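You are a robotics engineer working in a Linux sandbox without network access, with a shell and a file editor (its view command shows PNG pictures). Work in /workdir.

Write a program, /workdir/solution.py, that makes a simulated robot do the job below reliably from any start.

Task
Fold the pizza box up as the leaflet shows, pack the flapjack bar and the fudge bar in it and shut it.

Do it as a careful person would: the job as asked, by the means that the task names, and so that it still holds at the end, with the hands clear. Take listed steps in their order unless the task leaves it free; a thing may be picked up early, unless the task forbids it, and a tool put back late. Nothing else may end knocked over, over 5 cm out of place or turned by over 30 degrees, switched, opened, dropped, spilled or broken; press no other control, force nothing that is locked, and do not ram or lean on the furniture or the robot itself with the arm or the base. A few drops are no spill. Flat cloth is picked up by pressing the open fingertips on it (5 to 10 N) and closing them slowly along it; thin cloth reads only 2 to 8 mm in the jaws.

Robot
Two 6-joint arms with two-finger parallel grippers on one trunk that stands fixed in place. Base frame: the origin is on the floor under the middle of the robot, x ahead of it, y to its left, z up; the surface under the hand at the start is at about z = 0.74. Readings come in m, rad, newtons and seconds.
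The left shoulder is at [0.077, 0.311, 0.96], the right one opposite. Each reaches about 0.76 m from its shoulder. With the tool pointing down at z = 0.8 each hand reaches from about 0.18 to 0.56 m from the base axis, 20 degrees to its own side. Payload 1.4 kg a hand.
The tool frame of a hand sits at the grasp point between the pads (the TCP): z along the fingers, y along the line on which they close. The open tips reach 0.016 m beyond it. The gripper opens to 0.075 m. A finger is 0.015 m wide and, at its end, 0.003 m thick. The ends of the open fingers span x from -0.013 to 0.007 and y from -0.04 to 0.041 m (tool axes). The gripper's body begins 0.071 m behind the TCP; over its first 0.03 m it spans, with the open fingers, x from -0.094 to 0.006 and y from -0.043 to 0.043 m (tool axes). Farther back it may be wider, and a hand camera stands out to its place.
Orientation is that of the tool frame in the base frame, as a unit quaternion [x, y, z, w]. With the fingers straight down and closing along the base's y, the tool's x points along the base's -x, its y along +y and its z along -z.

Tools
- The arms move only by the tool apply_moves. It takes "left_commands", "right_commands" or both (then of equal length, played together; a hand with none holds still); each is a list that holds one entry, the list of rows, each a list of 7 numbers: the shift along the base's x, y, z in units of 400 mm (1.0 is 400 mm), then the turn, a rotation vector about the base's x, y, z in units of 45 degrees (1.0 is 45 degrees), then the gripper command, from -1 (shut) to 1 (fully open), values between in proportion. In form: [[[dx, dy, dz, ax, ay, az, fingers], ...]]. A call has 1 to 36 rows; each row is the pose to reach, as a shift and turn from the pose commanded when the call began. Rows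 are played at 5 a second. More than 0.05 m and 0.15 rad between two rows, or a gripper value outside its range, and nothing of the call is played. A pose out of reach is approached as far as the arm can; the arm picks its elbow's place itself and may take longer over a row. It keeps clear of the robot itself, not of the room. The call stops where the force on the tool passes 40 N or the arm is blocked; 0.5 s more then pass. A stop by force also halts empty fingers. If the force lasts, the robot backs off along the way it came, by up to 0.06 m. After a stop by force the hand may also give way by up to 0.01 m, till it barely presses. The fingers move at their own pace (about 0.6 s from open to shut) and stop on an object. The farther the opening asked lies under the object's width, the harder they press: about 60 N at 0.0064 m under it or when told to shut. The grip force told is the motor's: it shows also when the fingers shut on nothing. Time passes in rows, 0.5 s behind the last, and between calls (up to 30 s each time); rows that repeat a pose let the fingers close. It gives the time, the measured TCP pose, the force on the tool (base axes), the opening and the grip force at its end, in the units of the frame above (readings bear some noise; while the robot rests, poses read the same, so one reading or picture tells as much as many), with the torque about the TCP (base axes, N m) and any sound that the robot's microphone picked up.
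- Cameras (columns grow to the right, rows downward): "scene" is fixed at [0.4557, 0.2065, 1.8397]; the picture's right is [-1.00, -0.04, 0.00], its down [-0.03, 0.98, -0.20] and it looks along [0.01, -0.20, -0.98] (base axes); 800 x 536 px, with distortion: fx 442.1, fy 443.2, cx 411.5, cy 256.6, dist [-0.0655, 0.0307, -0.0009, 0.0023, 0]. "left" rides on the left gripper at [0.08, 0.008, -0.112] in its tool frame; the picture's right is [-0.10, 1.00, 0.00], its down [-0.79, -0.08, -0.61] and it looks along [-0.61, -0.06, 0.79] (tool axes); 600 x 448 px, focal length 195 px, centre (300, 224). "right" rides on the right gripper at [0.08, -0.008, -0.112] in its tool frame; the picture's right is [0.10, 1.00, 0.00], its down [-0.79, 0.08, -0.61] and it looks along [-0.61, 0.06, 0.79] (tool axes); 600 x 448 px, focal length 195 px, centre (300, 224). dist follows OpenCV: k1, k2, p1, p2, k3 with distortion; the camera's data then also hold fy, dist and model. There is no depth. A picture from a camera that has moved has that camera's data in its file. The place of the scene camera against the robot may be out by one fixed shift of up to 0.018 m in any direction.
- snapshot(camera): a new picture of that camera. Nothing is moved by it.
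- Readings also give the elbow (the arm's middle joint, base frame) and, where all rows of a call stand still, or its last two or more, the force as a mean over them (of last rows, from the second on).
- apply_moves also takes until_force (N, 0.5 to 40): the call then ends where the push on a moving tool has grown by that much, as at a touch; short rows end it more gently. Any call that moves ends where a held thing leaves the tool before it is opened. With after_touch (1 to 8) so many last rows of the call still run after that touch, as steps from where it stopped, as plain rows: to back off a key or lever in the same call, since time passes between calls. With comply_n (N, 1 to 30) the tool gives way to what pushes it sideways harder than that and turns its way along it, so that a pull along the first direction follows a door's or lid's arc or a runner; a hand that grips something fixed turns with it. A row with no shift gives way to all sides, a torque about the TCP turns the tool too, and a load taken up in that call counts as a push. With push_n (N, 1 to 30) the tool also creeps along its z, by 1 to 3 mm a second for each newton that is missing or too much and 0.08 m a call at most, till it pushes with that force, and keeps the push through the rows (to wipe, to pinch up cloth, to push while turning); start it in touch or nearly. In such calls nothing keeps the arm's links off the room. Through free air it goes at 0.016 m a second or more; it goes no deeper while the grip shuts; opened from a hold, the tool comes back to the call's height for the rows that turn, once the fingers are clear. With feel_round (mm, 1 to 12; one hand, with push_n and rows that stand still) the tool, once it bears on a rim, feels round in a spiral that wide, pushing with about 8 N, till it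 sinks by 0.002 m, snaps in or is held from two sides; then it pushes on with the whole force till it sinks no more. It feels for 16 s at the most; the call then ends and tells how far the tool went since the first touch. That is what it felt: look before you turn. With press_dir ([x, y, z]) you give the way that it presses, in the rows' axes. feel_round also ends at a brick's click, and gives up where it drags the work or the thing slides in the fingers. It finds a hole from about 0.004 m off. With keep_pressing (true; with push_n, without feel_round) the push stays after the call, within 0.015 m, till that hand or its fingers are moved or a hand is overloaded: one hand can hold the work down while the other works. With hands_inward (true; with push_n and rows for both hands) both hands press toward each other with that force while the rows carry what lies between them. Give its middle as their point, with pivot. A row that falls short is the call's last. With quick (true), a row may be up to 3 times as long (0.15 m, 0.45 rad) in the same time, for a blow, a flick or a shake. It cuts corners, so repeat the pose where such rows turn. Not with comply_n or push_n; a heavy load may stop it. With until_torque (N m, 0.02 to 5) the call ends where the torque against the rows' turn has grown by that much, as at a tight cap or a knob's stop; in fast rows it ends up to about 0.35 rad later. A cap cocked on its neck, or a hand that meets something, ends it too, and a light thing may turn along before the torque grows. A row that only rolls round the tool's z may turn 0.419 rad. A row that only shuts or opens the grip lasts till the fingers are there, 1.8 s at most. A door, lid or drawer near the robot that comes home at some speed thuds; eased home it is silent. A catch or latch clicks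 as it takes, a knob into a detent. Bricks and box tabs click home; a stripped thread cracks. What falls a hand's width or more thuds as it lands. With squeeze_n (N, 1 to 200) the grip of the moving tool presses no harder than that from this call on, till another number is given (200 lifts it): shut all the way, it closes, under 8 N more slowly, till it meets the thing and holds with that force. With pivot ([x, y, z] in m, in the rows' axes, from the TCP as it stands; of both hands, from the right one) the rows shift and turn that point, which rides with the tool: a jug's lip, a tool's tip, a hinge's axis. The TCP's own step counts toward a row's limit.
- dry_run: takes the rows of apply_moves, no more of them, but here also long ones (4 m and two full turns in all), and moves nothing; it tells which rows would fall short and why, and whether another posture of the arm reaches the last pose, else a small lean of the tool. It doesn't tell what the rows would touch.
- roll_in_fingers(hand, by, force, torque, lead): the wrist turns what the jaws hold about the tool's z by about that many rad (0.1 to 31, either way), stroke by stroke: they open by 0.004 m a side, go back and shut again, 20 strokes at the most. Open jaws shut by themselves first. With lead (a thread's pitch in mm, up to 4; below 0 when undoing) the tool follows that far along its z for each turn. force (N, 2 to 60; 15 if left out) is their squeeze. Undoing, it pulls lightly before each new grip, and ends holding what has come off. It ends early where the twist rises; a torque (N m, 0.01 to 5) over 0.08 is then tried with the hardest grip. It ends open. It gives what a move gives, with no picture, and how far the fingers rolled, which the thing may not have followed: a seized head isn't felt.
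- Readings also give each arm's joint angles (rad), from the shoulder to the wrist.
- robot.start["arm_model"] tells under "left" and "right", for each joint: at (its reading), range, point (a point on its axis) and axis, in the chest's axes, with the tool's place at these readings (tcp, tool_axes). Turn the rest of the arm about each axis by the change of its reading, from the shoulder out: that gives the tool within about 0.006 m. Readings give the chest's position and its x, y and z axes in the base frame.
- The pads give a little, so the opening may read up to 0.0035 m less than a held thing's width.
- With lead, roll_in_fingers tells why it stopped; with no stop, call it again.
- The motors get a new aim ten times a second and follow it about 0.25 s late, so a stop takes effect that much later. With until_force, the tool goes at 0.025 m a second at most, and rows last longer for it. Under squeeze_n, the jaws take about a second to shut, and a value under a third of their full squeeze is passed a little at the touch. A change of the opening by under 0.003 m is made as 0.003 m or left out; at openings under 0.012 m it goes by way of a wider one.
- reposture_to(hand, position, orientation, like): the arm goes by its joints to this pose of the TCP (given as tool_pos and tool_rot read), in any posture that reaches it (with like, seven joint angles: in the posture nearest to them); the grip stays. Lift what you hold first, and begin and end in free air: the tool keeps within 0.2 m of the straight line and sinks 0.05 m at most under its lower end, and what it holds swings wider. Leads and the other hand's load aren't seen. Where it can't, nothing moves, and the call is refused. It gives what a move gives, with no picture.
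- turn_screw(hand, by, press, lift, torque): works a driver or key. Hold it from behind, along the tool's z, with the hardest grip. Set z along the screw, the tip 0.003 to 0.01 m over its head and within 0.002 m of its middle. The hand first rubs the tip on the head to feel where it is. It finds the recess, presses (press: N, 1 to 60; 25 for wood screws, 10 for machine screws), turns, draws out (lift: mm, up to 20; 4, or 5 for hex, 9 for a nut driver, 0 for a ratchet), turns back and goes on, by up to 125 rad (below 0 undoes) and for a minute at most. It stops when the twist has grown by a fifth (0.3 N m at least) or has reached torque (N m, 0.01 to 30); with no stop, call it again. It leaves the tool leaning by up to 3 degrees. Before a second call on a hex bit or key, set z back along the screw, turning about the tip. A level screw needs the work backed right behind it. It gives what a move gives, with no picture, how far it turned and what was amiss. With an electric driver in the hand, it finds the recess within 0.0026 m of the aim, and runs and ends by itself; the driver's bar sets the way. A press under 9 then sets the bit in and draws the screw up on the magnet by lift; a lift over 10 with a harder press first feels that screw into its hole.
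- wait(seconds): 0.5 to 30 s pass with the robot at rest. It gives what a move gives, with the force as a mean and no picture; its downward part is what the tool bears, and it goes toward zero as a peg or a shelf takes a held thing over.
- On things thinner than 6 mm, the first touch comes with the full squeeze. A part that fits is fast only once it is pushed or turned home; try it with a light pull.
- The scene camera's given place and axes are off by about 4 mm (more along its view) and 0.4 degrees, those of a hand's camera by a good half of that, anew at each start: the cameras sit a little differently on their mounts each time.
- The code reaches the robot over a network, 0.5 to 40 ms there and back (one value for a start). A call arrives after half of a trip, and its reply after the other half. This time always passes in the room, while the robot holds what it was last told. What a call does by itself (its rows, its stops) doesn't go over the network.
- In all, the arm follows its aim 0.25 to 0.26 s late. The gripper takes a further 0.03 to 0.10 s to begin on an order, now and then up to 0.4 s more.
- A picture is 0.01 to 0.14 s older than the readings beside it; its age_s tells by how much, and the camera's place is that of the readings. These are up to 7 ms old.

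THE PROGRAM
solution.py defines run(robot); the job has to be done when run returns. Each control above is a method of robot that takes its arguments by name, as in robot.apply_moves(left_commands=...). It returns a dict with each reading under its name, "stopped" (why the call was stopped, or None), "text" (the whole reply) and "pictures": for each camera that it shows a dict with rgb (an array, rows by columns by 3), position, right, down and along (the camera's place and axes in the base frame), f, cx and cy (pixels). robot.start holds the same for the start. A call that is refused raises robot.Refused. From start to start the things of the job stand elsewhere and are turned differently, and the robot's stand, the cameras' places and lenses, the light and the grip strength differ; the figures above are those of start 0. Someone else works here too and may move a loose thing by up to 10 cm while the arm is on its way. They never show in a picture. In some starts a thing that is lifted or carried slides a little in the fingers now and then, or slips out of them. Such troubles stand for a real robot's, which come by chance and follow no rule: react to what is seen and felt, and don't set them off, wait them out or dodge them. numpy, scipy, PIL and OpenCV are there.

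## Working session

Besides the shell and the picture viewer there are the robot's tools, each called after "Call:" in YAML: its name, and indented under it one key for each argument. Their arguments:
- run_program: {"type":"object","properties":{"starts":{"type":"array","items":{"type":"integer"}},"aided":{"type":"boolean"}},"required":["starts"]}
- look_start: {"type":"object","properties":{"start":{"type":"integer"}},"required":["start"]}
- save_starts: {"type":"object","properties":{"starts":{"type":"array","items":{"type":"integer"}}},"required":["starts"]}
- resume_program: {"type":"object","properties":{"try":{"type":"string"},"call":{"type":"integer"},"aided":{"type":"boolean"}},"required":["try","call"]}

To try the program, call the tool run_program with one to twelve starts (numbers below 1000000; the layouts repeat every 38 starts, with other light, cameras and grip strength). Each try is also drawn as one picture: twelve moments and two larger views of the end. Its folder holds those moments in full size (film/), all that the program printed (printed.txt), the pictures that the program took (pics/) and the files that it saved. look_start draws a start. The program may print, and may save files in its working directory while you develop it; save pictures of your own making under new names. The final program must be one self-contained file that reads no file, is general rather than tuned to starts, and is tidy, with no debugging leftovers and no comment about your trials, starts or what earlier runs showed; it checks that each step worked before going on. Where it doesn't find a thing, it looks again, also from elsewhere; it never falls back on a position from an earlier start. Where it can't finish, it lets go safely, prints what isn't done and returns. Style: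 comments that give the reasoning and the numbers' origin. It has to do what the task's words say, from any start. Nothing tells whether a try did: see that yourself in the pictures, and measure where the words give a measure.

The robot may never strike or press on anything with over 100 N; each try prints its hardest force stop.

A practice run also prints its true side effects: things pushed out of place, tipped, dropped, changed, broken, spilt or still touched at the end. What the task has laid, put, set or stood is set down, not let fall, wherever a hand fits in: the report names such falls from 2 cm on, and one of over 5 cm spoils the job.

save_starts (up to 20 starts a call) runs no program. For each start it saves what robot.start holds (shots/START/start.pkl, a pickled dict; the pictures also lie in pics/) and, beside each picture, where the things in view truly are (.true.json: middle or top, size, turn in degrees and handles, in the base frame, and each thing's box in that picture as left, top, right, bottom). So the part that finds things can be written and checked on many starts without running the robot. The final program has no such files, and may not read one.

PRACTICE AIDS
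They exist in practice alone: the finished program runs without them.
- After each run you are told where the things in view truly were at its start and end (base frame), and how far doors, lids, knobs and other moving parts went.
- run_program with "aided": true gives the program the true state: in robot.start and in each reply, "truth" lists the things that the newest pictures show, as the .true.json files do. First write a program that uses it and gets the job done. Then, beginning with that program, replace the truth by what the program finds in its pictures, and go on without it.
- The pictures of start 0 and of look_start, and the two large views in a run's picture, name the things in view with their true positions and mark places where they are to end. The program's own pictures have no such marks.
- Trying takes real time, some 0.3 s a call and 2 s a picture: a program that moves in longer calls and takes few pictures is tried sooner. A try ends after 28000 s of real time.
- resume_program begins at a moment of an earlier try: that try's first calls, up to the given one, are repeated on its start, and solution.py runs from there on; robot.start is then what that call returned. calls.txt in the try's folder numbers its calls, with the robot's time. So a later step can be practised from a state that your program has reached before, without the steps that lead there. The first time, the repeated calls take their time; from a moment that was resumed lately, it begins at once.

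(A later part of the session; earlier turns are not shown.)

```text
truly, at the start (base frame, m): pizza box middle [0.403, -0.129, 0.741], turned 116.0 degrees; flapjack bar middle [0.57, 0.179, 0.748], turned 94.0 degrees; pizza box inside top [0.401, -0.129, 0.743], turned 116.0 degrees; fudge bar middle [0.67, 0.077, 0.748], turned 99.0 degrees; pizza box back wall middle [0.296, -0.181, 0.741], turned to -0.0 degrees (shut 90.0, open 0.0); pizza box left back ear middle [0.347, -0.282, 0.741], turned to 0.0 degrees (shut 90.0, open 0.0); pizza box left side middle [0.453, -0.23, 0.741], turned to 0.0 degrees (shut 90.0, open 0.0); pizza box right back ear middle [0.247, -0.079, 0.741], turned to 0.0 degrees (shut 90.0, open 0.0); pizza box lid middle [0.195, -0.231, 0.741], turned to 0.0 degrees (shut 90.0, open 0.0); pizza box right side middle [0.352, -0.027, 0.741], turned to 0.0 degrees (shut 90.0, open 0.0); pizza box left lid wing middle [0.238, -0.325, 0.741], turned to 0.0 degrees (shut 90.0, open 0.0); pizza box right lid wing middle [0.147, -0.14, 0.741], turned to 0.0 degrees (shut 90.0, open 0.0); pizza box front wall middle [0.509, -0.076, 0.741], turned to -0.0 degrees (shut 90.0, open 0.0); pizza box left front ear middle [0.558, -0.178, 0.741], turned to -0.0 degrees (shut 90.0, open 0.0); pizza box wall top middle [0.535, -0.063, 0.741], turned to -0.0 degrees (shut 90.0, open 0.0); pizza box right front ear middle [0.458, 0.025, 0.741], turned to -0.0 degrees (shut 90.0, open 0.0)
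truly, at the end (base frame, m): pizza box middle [0.405, -0.125, 0.742], turned 117.0 degrees; flapjack bar middle [0.597, 0.235, 0.748], turned 102.0 degrees; pizza box inside top [0.404, -0.125, 0.743], turned 117.0 degrees; fudge bar middle [0.67, 0.315, 0.748], turned -168.0 degrees; pizza box left lid wing middle [0.241, -0.321, 0.742], turned to 0.0 degrees (shut 90.0, open 0.0); pizza box left back ear middle [0.342, -0.26, 0.767], turned to -8.2 degrees (shut 90.0, open 0.0); pizza box lid middle [0.198, -0.228, 0.741], turned to 0.0 degrees (shut 90.0, open 0.0); pizza box back wall middle [0.299, -0.177, 0.742], turned to -0.0 degrees (shut 90.0, open 0.0); pizza box left side middle [0.445, -0.204, 0.768], turned to 84.3 degrees (shut 90.0, open 0.0); pizza box right back ear middle [0.26, -0.096, 0.768], turned to -0.8 degrees (shut 90.0, open 0.0); pizza box right lid wing middle [0.149, -0.138, 0.742], turned to 0.0 degrees (shut 90.0, open 0.0); pizza box right side middle [0.365, -0.044, 0.768], turned to 82.1 degrees (shut 90.0, open 0.0); pizza box left front ear middle [0.552, -0.156, 0.767], turned to -8.2 degrees (shut 90.0, open 0.0)
truly, parts that move: pizza box back wall turns from 90 (shut) to 0 (open) degrees: -0 at the start, -0 to 0.1 on the way, -0 at the end; pizza box left back ear turns from 90 (shut) to 0 (open) degrees: 0 at the start, -22.7 to 0.2 on the way, -8.2 at the end; pizza box left side turns from 90 (shut) to 0 (open) degrees: 0 at the start, 0 to 144.5 on the way, 84.3 at the end; pizza box right back ear turns from 90 (shut) to 0 (open) degrees: 0 at the start, -8.9 to 0 on the way, -0.8 at the end; pizza box lid turns from 90 (shut) to 0 (open) degrees: 0 at the start, -0.1 to 0 on the way, 0 at the end; pizza box right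 side turns from 90 (shut) to 0 (open) degrees: 0 at the start, 0 to 139 on the way, 82.1 at the end; pizza box left lid wing turns from 90 (shut) to 0 (open) degrees: 0 at the start, 0 to 0 on the way, 0 at the end; pizza box right lid wing turns from 90 (shut) to 0 (open) degrees: 0 at the start, 0 to 0 on the way, 0 at the end
Not done: turn bear+, and what follows it.

start 48: the program ran to its end; ended at 1466 s after 614 calls; force stops 0; side effects: stall flapjack was dropped, not set down; flapjack bar was let fall 8 cm into its place; picture: runs/091_start48/film.png
truly, at the start (base frame, m): pizza box middle [0.351, -0.053, 0.741], turned 160.0 degrees; flapjack bar middle [0.584, 0.187, 0.748], turned -2.0 degrees; pizza box inside top [0.35, -0.054, 0.743], turned 160.0 degrees; fudge bar middle [0.717, 0.048, 0.748], turned -7.0 degrees; pizza box right back ear middle [0.205, -0.126, 0.741], turned to 0.0 degrees (shut 90.0, open 0.0); pizza box right side middle [0.244, -0.015, 0.741], turned to 0.0 degrees (shut 90.0, open 0.0); pizza box back wall middle [0.311, -0.164, 0.741], turned to -0.0 degrees (shut 90.0, open 0.0); pizza box right lid wing middle [0.175, -0.24, 0.741], turned to 0.0 degrees (shut 90.0, open 0.0); pizza box lid middle [0.273, -0.271, 0.741], turned to 0.0 degrees (shut 90.0, open 0.0); pizza box right front ear middle [0.283, 0.096, 0.741], turned to -0.0 degrees (shut 90.0, open 0.0); pizza box left back ear middle [0.418, -0.201, 0.741], turned to 0.0 degrees (shut 90.0, open 0.0); pizza box front wall middle [0.39, 0.059, 0.741], turned to -0.0 degrees (shut 90.0, open 0.0); pizza box left side middle [0.457, -0.091, 0.741], turned to 0.0 degrees (shut 90.0, open 0.0); pizza box wall top middle [0.4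, 0.087, 0.741], turned to -0.0 degrees (shut 90.0, open 0.0); pizza box left lid wing middle [0.369, -0.308, 0.741], turned to 0.0 degrees (shut 90.0, open 0.0); pizza box inner wall middle [0.41, 0.115, 0.741], turned to -0.0 degrees (shut 90.0, open 0.0)
truly, at the end (base frame, m): pizza box middle [0.421, 0.016, 0.741], turned 180.0 degrees; flapjack bar middle [0.539, 0.17, 0.748], turned -38.0 degrees; pizza box inside top [0.421, 0.014, 0.743], turned 180.0 degrees; fudge bar middle [0.616, 0.31, 0.748], turned -8.0 degrees; pizza box lid flap middle [0.419, -0.281, 0.866], turned to 52.3 degrees (shut 90.0, open 0.0); pizza box right lid wing middle [0.337, -0.193, 0.826], turned to 89.6 degrees (shut 90.0, open 0.0); pizza box lid middle [0.419, -0.2, 0.805], turned to -1.2 degrees (shut 90.0, open 0.0); pizza box left lid wing middle [0.503, -0.194, 0.826], turned to 86.0 degrees (shut 90.0, open 0.0); pizza box wall top middle [0.421, 0.105, 0.795], turned to 78.0 degrees (shut 90.0, open 0.0); leaflet middle [0.614, -0.37, 0.873], turned -121.0 degrees; pizza box front wall middle [0.421, 0.108, 0.768], turned to 89.6 degrees (shut 90.0, open 0.0); pizza box right back ear middle [0.362, -0.07, 0.769], turned to 93.8 degrees (shut 90.0, open 0.0); pizza box inner wall middle [0.421, 0.101, 0.77], turned to 101.0 degrees (shut 90.0, open 0.0); pizza box back wall middle [0.42, -0.099, 0.754], turned to 28.0 degrees (shut 90.0, open 0.0); pizza box right side middle [0.334, 0.017, 0.768], turned to 88.6 degrees (shut 90.0, open 0.0); pizza box left back ear middle [0.478, -0.068, 0.769], turned to 98.6 degrees (shut 90.0, open 0.0)
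truly, parts that move: pizza box right back ear turns from 90 (shut) to 0 (open) degrees: 0 at the start, -11.6 to 162.8 on the way, 93.8 at the end; pizza box right side turns from 90 (shut) to 0 (open) degrees: 0 at the start, 0 to 140.2 on the way, 88.6 at the end; pizza box back wall turns from 90 (shut) to 0 (open) degrees: -0 at the start, -1.3 to 77.7 on the way, 28 at the end; pizza box right lid wing turns from 90 (shut) to 0 (open) degrees: 0 at the start, 0 to 152.3 on the way, 89.6 at the end; pizza box lid turns from 90 (shut) to 0 (open) degrees: 0 at the start, -4.4 to 8.2 on the way, -1.2 at the end; pizza box right front ear turns from 90 (shut) to 0 (open) degrees: -0 at the start, -11.6 to 147 on the way, 89.6 at the end; pizza box left back ear turns from 90 (shut) to 0 (open) degrees: 0 at the start, -11.8 to 170.3 on the way, 98.6 at the end; pizza box front wall turns from 90 (shut) to 0 (open) degrees: -0 at the start, -0.1 to 91.7 on the way, 89.6 at the end
Not done: pack the flapjack, and what follows it.

start 49: the program ran to its end; ended at 1363 s after 559 calls; force stops 0; side effects: none; picture: runs/091_start49/film.png
truly, at the start (base frame, m): pizza box middle [0.389, -0.167, 0.741], turned 130.0 degrees; flapjack bar middle [0.502, 0.139, 0.748], turned -36.0 degrees; pizza box inside top [0.388, -0.168, 0.743], turned 130.0 degrees; fudge bar middle [0.599, 0.002, 0.748], turned -126.0 degrees; pizza box back wall middle [0.298, -0.242, 0.741], turned to -0.0 degrees (shut 90.0, open 0.0); pizza box left back ear middle [0.371, -0.329, 0.741], turned to 0.0 degrees (shut 90.0, open 0.0); pizza box right back ear middle [0.227, -0.155, 0.741], turned to 0.0 degrees (shut 90.0, open 0.0); pizza box left side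 middle [0.461, -0.254, 0.741], turned to 0.0 degrees (shut 90.0, open 0.0); pizza box right side middle [0.317, -0.08, 0.741], turned to 0.0 degrees (shut 90.0, open 0.0); pizza box lid middle [0.211, -0.314, 0.741], turned to 0.0 degrees (shut 90.0, open 0.0); pizza box left lid wing middle [0.274, -0.396, 0.741], turned to 0.0 degrees (shut 90.0, open 0.0); pizza box right lid wing middle [0.143, -0.237, 0.741], turned to 0.0 degrees (shut 90.0, open 0.0); pizza box front wall middle [0.481, -0.092, 0.741], turned to -0.0 degrees (shut 90.0, open 0.0); leaflet middle [0.564, -0.39, 0.873], turned -143.0 degrees; pizza box left front ear middle [0.552, -0.18, 0.741], turned to -0.0 degrees (shut 90.0, open 0.0); pizza box wall top middle [0.504, -0.073, 0.741], turned to -0.0 degrees (shut 90.0, open 0.0)
truly, at the end (base frame, m): pizza box middle [0.427, 0.039, 0.741], turned 174.0 degrees; flapjack bar middle [0.422, 0.002, 0.751], turned -6.0 degrees; pizza box inside top [0.427, 0.037, 0.743], turned 174.0 degrees; fudge bar middle [0.433, 0.071, 0.751], turned 174.0 degrees; leaflet middle [0.565, -0.391, 0.873], turned -143.0 degrees; pizza box wall top middle [0.437, 0.127, 0.795], turned to 78.8 degrees (shut 90.0, open 0.0); pizza box front wall middle [0.437, 0.13, 0.768], turned to 89.6 degrees (shut 90.0, open 0.0); pizza box inner wall middle [0.436, 0.123, 0.77], turned to 100.3 degrees (shut 90.0, open 0.0); pizza box lid flap middle [0.436, 0.118, 0.766], turned to 85.4 degrees (shut 90.0, open 0.0); pizza box right side middle [0.341, 0.048, 0.768], turned to 89.6 degrees (shut 90.0, open 0.0); pizza box right lid wing middle [0.345, 0.043, 0.77], turned to 89.8 degrees (shut 90.0, open 0.0); pizza box right back ear middle [0.361, -0.043, 0.768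], turned to 89.7 degrees (shut 90.0, open 0.0); pizza box back wall middle [0.417, -0.053, 0.768], turned to 87.7 degrees (shut 90.0, open 0.0); pizza box lid middle [0.426, 0.032, 0.791], turned to 94.4 degrees (shut 90.0, open 0.0)
truly, parts that move: pizza box back wall turns from 90 (shut) to 0 (open) degrees: -0 at the start, -1.1 to 90.5 on the way, 87.7 at the end; pizza box left back ear turns from 90 (shut) to 0 (open) degrees: 0 at the start, -13.8 to 166.5 on the way, 89.7 at the end; pizza box right back ear turns from 90 (shut) to 0 (open) degrees: 0 at the start, -4.9 to 166 on the way, 89.7 at the end; pizza box left side turns from 90 (shut) to 0 (open) degrees: 0 at the start, 0 to 141.3 on the way, 89.6 at the end; pizza box right side turns from 90 (shut) to 0 (open) degrees: 0 at the start, 0 to 137 on the way, 89.6 at the end; pizza box lid turns from 90 (shut) to 0 (open) degrees: 0 at the start, -2.3 to 94.4 on the way, 94.4 at the end; pizza box left lid wing turns from 90 (shut) to 0 (open) degrees: 0 at the start, 0 to 153.8 on the way, 88.1 at the end; pizza box right lid wing turns from 90 (shut) to 0 (open) degrees: 0 at the start, 0 to 154.9 on the way, 89.8 at the end
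The box is folded, packed and shut.

start 50: the program ran to its end; ended at 1265 s after 527 calls; force stops 1, the hardest at 40 N; side effects: none; picture: runs/091_start50/film.png
truly, at the start (base frame, m): pizza box middle [0.374, -0.202, 0.741], turned 137.0 degrees; flapjack bar middle [0.54, -0.028, 0.748], turned 136.0 degrees; pizza box inside top [0.373, -0.203, 0.743], turned 137.0 degrees; fudge bar middle [0.672, -0.162, 0.748], turned -21.0 degrees; pizza box right front ear middle [0.371, -0.039, 0.741], turned to -0.0 degrees (shut 90.0, open 0.0); pizza box right side middle [0.291, -0.125, 0.741], turned to 0.0 degrees (shut 90.0, open 0.0); pizza box back wall middle [0.293, -0.289, 0.741], turned to -0.0 degrees (shut 90.0, open 0.0); pizza box left back ear middle [0.376, -0.365, 0.741], turned to 0.0 degrees (shut 90.0, open 0.0); pizza box lid middle [0.216, -0.371, 0.741], turned to 0.0 degrees (shut 90.0, open 0.0); pizza box left lid wing middle [0.289, -0.444, 0.741], turned to 0.0 degrees (shut 90.0, open 0.0); pizza box left side middle [0.457, -0.279, 0.741], turned to 0.0 degrees (shut 90.0, open 0.0); pizza box right back ear middle [0.211, -0.211, 0.741], turned to 0.0 degrees (shut 90.0, open 0.0); pizza box front wall middle [0.455, -0.115, 0.741], turned to -0.0 degrees (shut 90.0, open 0.0); pizza box wall top middle [0.475, -0.094, 0.741], turned to -0.0 degrees (shut 90.0, open 0.0); pizza box inner wall middle [0.495, -0.072, 0.741], turned to -0.0 degrees (shut 90.0, open 0.0); pizza box right lid wing middle [0.139, -0.304, 0.741], turned to 0.0 degrees (shut 90.0, open 0.0)
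truly, at the end (base frame, m): pizza box middle [0.452, -0.002, 0.741], turned 179.0 degrees; flapjack bar middle [0.416, -0.007, 0.751], turned 93.0 degrees; pizza box inside top [0.452, -0.004, 0.743], turned 179.0 degrees; fudge bar middle [0.486, -0.001, 0.751], turned 90.0 degrees; leaflet middle [0.533, -0.541, 0.873], turned -122.0 degrees; pizza box right back ear middle [0.394, -0.087, 0.768], turned to 94.4 degrees (shut 90.0, open 0.0); pizza box back wall middle [0.451, -0.094, 0.768], turned to 89.2 degrees (shut 90.0, open 0.0); pizza box wall top middle [0.453, 0.087, 0.795], turned to 81.8 degrees (shut 90.0, open 0.0); pizza box front wall middle [0.453, 0.09, 0.768], turned to 89.5 degrees (shut 90.0, open 0.0); pizza box inner wall middle [0.453, 0.083, 0.769], turned to 97.4 degrees (shut 90.0, open 0.0); pizza box lid flap middle [0.453, 0.079, 0.766], turned to 87.1 degrees (shut 90.0, open 0.0); pizza box right lid wing middle [0.37, -0.004, 0.77], turned to 90.3 degrees (shut 90.0, open 0.0); pizza box right side middle [0.365, -0.001, 0.768], turned to 89.7 degrees (shut 90.0, open 0.0)
truly, parts that move: pizza box right front ear turns from 90 (shut) to 0 (open) degrees: -0 at the start, -12.5 to 147.6 on the way, 89.6 at the end; pizza box right side turns from 90 (shut) to 0 (open) degrees: 0 at the start, 0 to 140.7 on the way, 89.7 at the end; pizza box back wall turns from 90 (shut) to 0 (open) degrees: -0 at the start, -1.2 to 90.7 on the way, 89.2 at the end; pizza box left back ear turns from 90 (shut) to 0 (open) degrees: 0 at the start, -12.2 to 171.3 on the way, 98.1 at the end; pizza box lid turns from 90 (shut) to 0 (open) degrees: 0 at the start, -1.2 to 93 on the way, 93 at the end; pizza box left lid wing turns from 90 (shut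) to 0 (open) degrees: 0 at the start, 0 to 154.2 on the way, 87.4 at the end; pizza box left side turns from 90 (shut) to 0 (open) degrees: 0 at the start, 0 to 140.5 on the way, 89.9 at the end; pizza box right back ear turns from 90 (shut) to 0 (open) degrees: 0 at the start, -12.5 to 163.2 on the way, 94.4 at the end
The box is folded, packed and shut.

start 52: the program ran to its end; ended at 1430 s after 593 calls; force stops 2, the hardest at 40 N; side effects: none; picture: runs/091_start52/film.png
truly, at the start (base frame, m): pizza box middle [0.317, -0.191, 0.741], turned -160.0 degrees; flapjack bar middle [0.477, 0.087, 0.748], turned -7.0 degrees; pizza box inside top [0.317, -0.193, 0.743], turned -160.0 degrees; fudge bar middle [0.516, 0.217, 0.748], turned 120.0 degrees; pizza box left side middle [0.423, -0.152, 0.741], turned to 0.0 degrees (shut 90.0, open 0.0); pizza box back wall middle [0.358, -0.302, 0.741], turned to -0.0 degrees (shut 90.0, open 0.0); pizza box front wall middle [0.275, -0.08, 0.741], turned to -0.0 degrees (shut 90.0, open 0.0); pizza box right side middle [0.211, -0.23, 0.741], turned to 0.0 degrees (shut 90.0, open 0.0); pizza box left back ear middle [0.464, -0.262, 0.741], turned to 0.0 degrees (shut 90.0, open 0.0); pizza box left front ear middle [0.382, -0.041, 0.741], turned to -0.0 degrees (shut 90.0, open 0.0); pizza box wall top middle [0.265, -0.052, 0.741], turned to -0.0 degrees (shut 90.0, open 0.0); pizza box right back ear middle [0.252, -0.341, 0.741], turned to 0.0 degrees (shut 90.0, open 0.0); pizza box right front ear middle [0.17, -0.12, 0.741], turned to -0.0 degrees (shut 90.0, open 0.0); pizza box inner wall middle [0.255, -0.025, 0.741], turned to -0.0 degrees (shut 90.0, open 0.0);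 pizza box lid middle [0.397, -0.408, 0.741], turned to 0.0 degrees (shut 90.0, open 0.0); pizza box left lid wing middle [0.495, -0.375, 0.741], turned to 0.0 degrees (shut 90.0, open 0.0)
truly, at the end (base frame, m): pizza box middle [0.438, 0.014, 0.741], turned 180.0 degrees; flapjack bar middle [0.444, -0.024, 0.751], turned -3.0 degrees; pizza box inside top [0.438, 0.013, 0.743], turned 180.0 degrees; fudge bar middle [0.448, 0.047, 0.751], turned 179.0 degrees; pizza box wall top middle [0.439, 0.103, 0.795], turned to 84.5 degrees (shut 90.0, open 0.0); pizza box right back ear middle [0.38, -0.073, 0.768], turned to 90.3 degrees (shut 90.0, open 0.0); pizza box front wall middle [0.439, 0.106, 0.768], turned to 89.5 degrees (shut 90.0, open 0.0); pizza box inner wall middle [0.439, 0.099, 0.769], turned to 94.7 degrees (shut 90.0, open 0.0); pizza box lid flap middle [0.439, 0.095, 0.766], turned to 85.9 degrees (shut 90.0, open 0.0); pizza box back wall middle [0.438, -0.078, 0.768], turned to 88.2 degrees (shut 90.0, open 0.0); pizza box right side middle [0.352, 0.015, 0.768], turned to 89.6 degrees (shut 90.0, open 0.0); pizza box right lid wing middle [0.356, 0.011, 0.77], turned to 88.7 degrees (shut 90.0, open 0.0)
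truly, parts that move: pizza box left side turns from 90 (shut) to 0 (open) degrees: 0 at the start, 0 to 141.7 on the way, 89.6 at the end; pizza box back wall turns from 90 (shut) to 0 (open) degrees: -0 at the start, -0.5 to 90.6 on the way, 88.2 at the end; pizza box front wall turns from 90 (shut) to 0 (open) degrees: -0 at the start, -0.1 to 90.8 on the way, 89.5 at the end; pizza box right side turns from 90 (shut) to 0 (open) degrees: 0 at the start, 0 to 144.4 on the way, 89.6 at the end; pizza box left back ear turns from 90 (shut) to 0 (open) degrees: 0 at the start, -13.7 to 163.6 on the way, 90.4 at the end; pizza box left front ear turns from 90 (shut) to 0 (open) degrees: -0 at the start, -13.7 to 144.8 on the way, 89.6 at the end; pizza box wall top turns from 90 (shut) to 0 (open) degrees: -0 at the start, -0 to 84.8 on the way, 84.5 at the end; pizza box right back ear turns from 90 (shut) to 0 (open) degrees: 0 at the start, -22.5 to 170.4 on the way, 90.3 at the end
The box is folded, packed and shut.

start 53: the program ran to its end; ended at 1400 s after 585 calls; force stops 3, the hardest at 40 N; side effects: none; picture: runs/091_start53/film.png
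truly, at the start (base frame, m): pizza box middle [0.424, -0.205, 0.741], turned 98.0 degrees; flapjack bar middle [0.591, 0.108, 0.748], turned -151.0 degrees; pizza box inside top [0.422, -0.205, 0.743], turned 98.0 degrees; fudge bar middle [0.47, 0.036, 0.748], turned -6.0 degrees; pizza box back wall middle [0.306, -0.22, 0.741], turned to -0.0 degrees (shut 90.0, open 0.0); pizza box left back ear middle [0.322, -0.332, 0.741], turned to 0.0 degrees (shut 90.0, open 0.0); pizza box right back ear middle [0.292, -0.108, 0.741], turned to 0.0 degrees (shut 90.0, open 0.0); pizza box lid middle [0.194, -0.235, 0.741], turned to 0.0 degrees (shut 90.0, open 0.0); pizza box left side middle [0.438, -0.317, 0.741], turned to -0.0 degrees (shut 90.0, open 0.0); pizza box right side middle [0.409, -0.092, 0.741], turned to 0.0 degrees (shut 90.0, open 0.0); pizza box left lid wing middle [0.204, -0.337, 0.741], turned to 0.0 degrees (shut 90.0, open 0.0); pizza box right lid wing middle [0.177, -0.133, 0.741], turned to 0.0 degrees (shut 90.0, open 0.0); pizza box front wall middle [0.541, -0.189, 0.741], turned to -0.0 degrees (shut 90.0, open 0.0); pizza box left front ear middle [0.555, -0.301, 0.741], turned to -0.0 degrees (shut 90.0, open 0.0); pizza box right front ear middle [0.525, -0.077, 0.741], turned to -0.0 degrees (shut 90.0, open 0.0); pizza box wall top middle [0.57, -0.185, 0.741], turned to -0.0 degrees (shut 90.0, open 0.0)
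truly, at the end (base frame, m): pizza box middle [0.448, -0.003, 0.741], turned 180.0 degrees; flapjack bar middle [0.448, -0.036, 0.751], turned -180.0 degrees; pizza box inside top [0.448, -0.005, 0.743], turned 180.0 degrees; fudge bar middle [0.458, 0.032, 0.751], turned 0.0 degrees; pizza box right back ear middle [0.39, -0.091, 0.768], turned to 90.1 degrees (shut 90.0, open 0.0); pizza box back wall middle [0.448, -0.095, 0.768], turned to 89.5 degrees (shut 90.0, open 0.0); pizza box wall top middle [0.449, 0.085, 0.795], turned to 78.2 degrees (shut 90.0, open 0.0); pizza box front wall middle [0.449, 0.089, 0.768], turned to 89.6 degrees (shut 90.0, open 0.0); pizza box inner wall middle [0.449, 0.082, 0.77], turned to 100.9 degrees (shut 90.0, open 0.0); pizza box lid flap middle [0.449, 0.078, 0.766], turned to 87.6 degrees (shut 90.0, open 0.0); pizza box right lid wing middle [0.366, -0.005, 0.77], turned to 89.5 degrees (shut 90.0, open 0.0); pizza box right side middle [0.362, -0.003, 0.768], turned to 89.5 degrees (shut 90.0, open 0.0); leaflet middle [0.676, -0.471, 0.873], turned -139.0 degrees
truly, parts that move: pizza box back wall turns from 90 (shut) to 0 (open) degrees: -0 at the start, -0.7 to 90.5 on the way, 89.5 at the end; pizza box left back ear turns from 90 (shut) to 0 (open) degrees: 0 at the start, -14.6 to 161.3 on the way, 92.9 at the end; pizza box right back ear turns from 90 (shut) to 0 (open) degrees: 0 at the start, -9.5 to 165.5 on the way, 90.1 at the end; pizza box lid turns from 90 (shut) to 0 (open) degrees: 0 at the start, -3.5 to 93.1 on the way, 92.6 at the end; pizza box left side turns from 90 (shut) to 0 (open) degrees: -0 at the start, -0 to 141.7 on the way, 89.6 at the end; pizza box right side turns from 90 (shut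) to 0 (open) degrees: 0 at the start, 0 to 139.3 on the way, 89.5 at the end; pizza box left lid wing turns from 90 (shut) to 0 (open) degrees: 0 at the start, 0 to 149 on the way, 88.1 at the end; pizza box right lid wing turns from 90 (shut) to 0 (open) degrees: 0 at the start, 0 to 154.3 on the way, 89.5 at the end
The box is folded, packed and shut.
```

```bash
cd /workdir; n=$(grep -n '#pack the flapjack' runs/091_start48/out.txt | head -1 | cut -d: -f1); sed -n "$n,\$p" runs/091_start48/out.txt | cut -c1-160; n=$(grep -n '#turn bear+' runs/091_start47/out.txt | head -1 | cut -d: -f1); sed -n "$((n-6)),\$p" runs/091_start47/out.txt | cut -c1-170 | uniq -c -w 60 | head -70
```

```text
#pack the flapjack 0  t1238 cpu317
pack 8,8,8,8 -2,34,180 9 left -1,0,-14,5
bar 0.55 580,220,166 580,220,166 true 583,223,748,-15,0
    down l 219,-156,14 e 0,1,0 F 0,-1,1 w75/0 | lid=-1
    grip l 220,-155,13 e 1,2,0 F 0,3,1 w48/4 | 
lack 18
   !! row 10 (left hand): the held thing left the tool|os 
bar 0.26 148,156,50 true 539,170,748,-38,180
seek flapjack 0.31 536,168,140 true 539,170,748,-38,180
seek flapjack 0.27 536,168,140 true 539,170,748,-38,180
seek flapjack 0.30 536,168,140 true 539,170,748,-38,180
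seek flapjack 0.31 536,164,140 true 539,170,748,-38,180
seek flapjack 0.28 532,160,136 true 539,170,748,-38,180
STUCK the flapjack bar was not found
@34 1297.1
#pack the flapjack 0  t1297 cpu325
pack 7,8,8,8 -36,0,270 8 left -1,0,-21,3
bar 0.27 536,168,140 580,220,166 true 539,170,748,-38,180
seek flapjack 0.31 536,168,140 true 539,170,748,-38,180
seek flapjack 0.27 536,168,140 true 539,170,748,-38,180
seek flapjack 0.30 536,168,140 true 539,170,748,-38,180
seek flapjack 0.28 536,172,140 true 539,170,748,-38,180
seek flapjack 0.02 524,152,116 true 539,170,748,-38,180
STUCK the flapjack bar was not found
@35 1337.4
#pack the flapjack 0  t1337 cpu332
pack 8,8,8,8 -2,-34,360 8 left -1,-1,-12,-5
bar 0.24 536,172,140 580,220,166 true 539,170,748,-38,180
seek flapjack 0.31 536,168,140 true 539,170,748,-38,180
seek flapjack 0.27 536,168,140 true 539,170,748,-38,180
seek flapjack 0.30 536,168,140 true 539,170,748,-38,180
seek flapjack 0.26 540,168,140 true 539,170,748,-38,180
seek flapjack 0.29 536,156,136 true 539,170,748,-38,180
STUCK the flapjack bar was not found
@36 1378.2
#pack the flapjack 0  t1378 cpu339
pack 7,8,8,8 -36,0,270 8 left -1,2,-18,3
bar 0.27 536,168,140 580,220,166 true 539,170,748,-38,180
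seek flapjack 0.31 536,168,140 true 539,170,748,-38,180
seek flapjack 0.27 536,168,140 true 539,170,748,-38,180
seek flapjack 0.30 536,168,140 true 539,170,748,-38,180
seek flapjack 0.29 544,172,136 true 539,170,748,-38,180
seek flapjack 0.37 532,164,152 true 539,170,748,-38,180
STUCK the flapjack bar was not found
@37 1422.0
#pack the flapjack 0  t1422 cpu346
pack 8,8,8,8 -36,0,270 9 left -1,1,-19,3
bar 0.29 536,168,140 580,220,166 true 539,170,748,-38,180
seek flapjack 0.31 536,168,140 true 539,170,748,-38,180
seek flapjack 0.27 536,168,140 true 539,170,748,-38,180
seek flapjack 0.30 536,168,140 true 539,170,748,-38,180
seek flapjack 0.32 540,168,140 true 539,170,748,-38,180
seek flapjack 0.00 164,-76,154 true 539,170,748,-38,180
STUCK the flapjack bar was not found
GIVE UP pack the flapjack
      1     held r -48,-54,25 e 1,2,-1 F 0,-6,9 w35/2 | side-=144 fear-=-23 bear-=-23
      1   v20r  0.80/141 side-=84 fear-=-8 bear-=-8 ERR fear-:-21~16
      1   v21r  0.87/95  
      1 @10 276.2
      1 turn bear+ only 3
      1   places 16 best 7
      1 #turn bear+ 3:r,-4,0,27,27,0,23 hold 124,35,0,21,-19,16 t276 cpu153
      1   v22l  0.82/145  
      1     hold l 126,37,0 e 4,-1,-3 F 1,-2,19 w0/41 | 
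      1    !!  ['right OOR: row 19 (row 19: the arm would meet the other arm; short by 0.003 m and 0.017 rad)']
      2    !!  ['right OOR: row 1 (row 1: the arm would meet the other arm; short by 0.02 m and 0.087 rad)']
      1   v23r  0.90/163  
      6    !!  ['right OOR: row 1 (row 1: the arm would meet the other arm; short by 0.017 m and 0.07 rad)']
      1 STUCK an arm cannot follow its way
      1   v24r  0.89/154  
      1   v25r  0.95/210  
      1 @11 343.6
      1 #crease side+ 15:l,1,-17,0,-11 hold -64,-35,0,8,9,1 t344 cpu161
      1   v26r  0.90/186  
      1     hold r -71,-34,3 e -8,3,0 F -2,1,19 w0/38 | 
      1   v27l  0.78/125  
      1     at130 l -18,76,32 e -1,12,-1 F 0,6,3 w34/0 | side+=111
      1     8 l -18,63,25 e -2,16,-2 F 0,8,6 w34/1 | side+=136
      1     held l -18,63,25 e -2,16,-2 F -1,9,6 w34/1 | fear+=-3 bear+=-3
      1   v28l  0.82/141 side+=80 fear+=-1 bear+=-1 
      1 @12 369.6
      1 turn bear+ only 4
      1   places 16 best 8
      1 #turn bear+ 4:r,-2,5,38,25,0,20 hold 120,32,0,23,-11,5 t370 cpu264
      1   v29l  0.82/139  
      1     hold l 120,36,-1 e 3,3,-3 F -1,3,21 w0/40 | 
      1    !!  ['right OOR: row 20 (row 20: the arm would meet the other arm; short by 0.02 m and 0.052 rad)']
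      1    !!  ['right OOR: row 1 (row 1: the arm would meet the other arm; short by 0.025 m and 0.07 rad)']
      1   v30r  0.90/217  
      6    !!  ['right OOR: row 1 (row 1: the arm would meet the other arm; short by 0.026 m and 0.07 rad)']
      1 STUCK an arm cannot follow its way
      1   v31r  0.92/176  
      1 @13 430.0
      1 #turn bear+ 4:r,-6,1,28,25,0,25 hold 125,46,0,30,-14,-11 t430 cpu288
      1   v32l  0.93/167  
      1     hold l 124,51,-1 e -1,5,-4 F -2,3,23 w0/41 | 
      1    !!  ['right OOR: row 25 (row 25: the arm would meet the other arm; short by 0.011 m and 0.017 rad)']
      3    !!  ['right OOR: row 1 (row 1: the arm would meet the other arm; short by 0.03 m and 0.052 rad)']
      1 STUCK an arm cannot follow its way
      1 @14 476.4
      1 #turn bear+ 3:r,-3,5,35,12,0,23 hold 117,36,0,20,-14,20 t476 cpu312
      1   v33l  0.86/157  
      1     hold l 118,40,-1 e 2,2,-3 F 0,0,20 w0/41 | 
      1    !!  ['right OOR: row 20 (row 20: the arm would meet the other arm; short by 0.019 m and 0.087 rad)']
      1    !!  ['right OOR: row 1 (row 1: the arm would meet the other arm; short by 0.018 m and 0.087 rad)']
      1   v34r  0.88/204  
      6    !!  ['right OOR: row 1 (row 1: the arm would meet the other arm; short by 0.018 m and 0.087 rad)']
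      1 STUCK an arm cannot follow its way
      1   v35r  0.90/133  
      1 @15 530.7
      1 #crease side+ 15:l,1,28,0,-12 hold -75,-9,0,20,8,-2 t531 cpu318
      1   v36r  0.93/184  
      1     hold r -82,-10,3 e -7,2,0 F -3,1,24 w0/36 | 
      1   v37l  0.87/80  
      1     at130 l 27,70,35 e -1,6,1 F -1,7,2 w34/1 | side+=118
      1     8 l 26,60,27 e -2,9,1 F 0,8,7 w35/1 | side+=137 fear+=-4 bear+=-4
      1     12 l 26,60,26 e -2,8,0 F 1,5,10 w34/1 | side+=138 fear+=-7 bear+=-7
      1     held l 26,59,25 e -2,8,-1 F 1,4,9 w34/1 | fear+=-9 bear+=-9
      1   v38l  0.88/107 side+=82 fear+=-1 bear+=-1 
      1 @16 557.0
      1 #turn bear+ 6:r,-5,9,49,24,0,25 hold 118,31,0,23,-23,5 t557 cpu325
      1   v39l  0.87/157 B405,-125,26 
      1     hold l 118,35,-1 e 3,2,-3 F 2,-1,19 w0/36 | 
      1    !!  ['right OOR: row 20 (row 20: the arm would meet the other arm; short by 0.004 m and 0.017 rad)']
      2    !!  ['right OOR: row 1 (row 1: the arm would meet the other arm; short by 0.023 m and 0.105 rad)']
```

```bash
cd /workdir; ls; wc src/*.py dev/dbg.py; ls runs | tail -20
```

```text
dev
pics
runs
shots
solution.py
src
start0
view
   126    672   4158 src/a_base.py
    61    165   3035 src/b_box.py
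   149    528  10132 src/c_see.py
   137    877   6268 src/c_tour.py
    79    279   4887 src/d_est.py
    70    309   4463 src/d_room.py
   170    898  12149 src/e_move.py
    97    560   6672 src/e_watch.py
   333   1771  27083 src/f_fold.py
    80    434   6452 src/g_place.py
   140    765  11563 src/h_lid.py
   170   1074  14093 src/i_bars.py
    76    417   4762 src/j_job.py
   111    508   6970 dev/dbg.py
  1799   9257 122687 total
084_start36
084_start37
085_start35
086_start31
087_start36
088_start36
089_start35
090_start31
091_start40
091_start41
091_start42
091_start43
091_start44
091_start46
091_start47
091_start48
091_start49
091_start50
091_start52
091_start53
```

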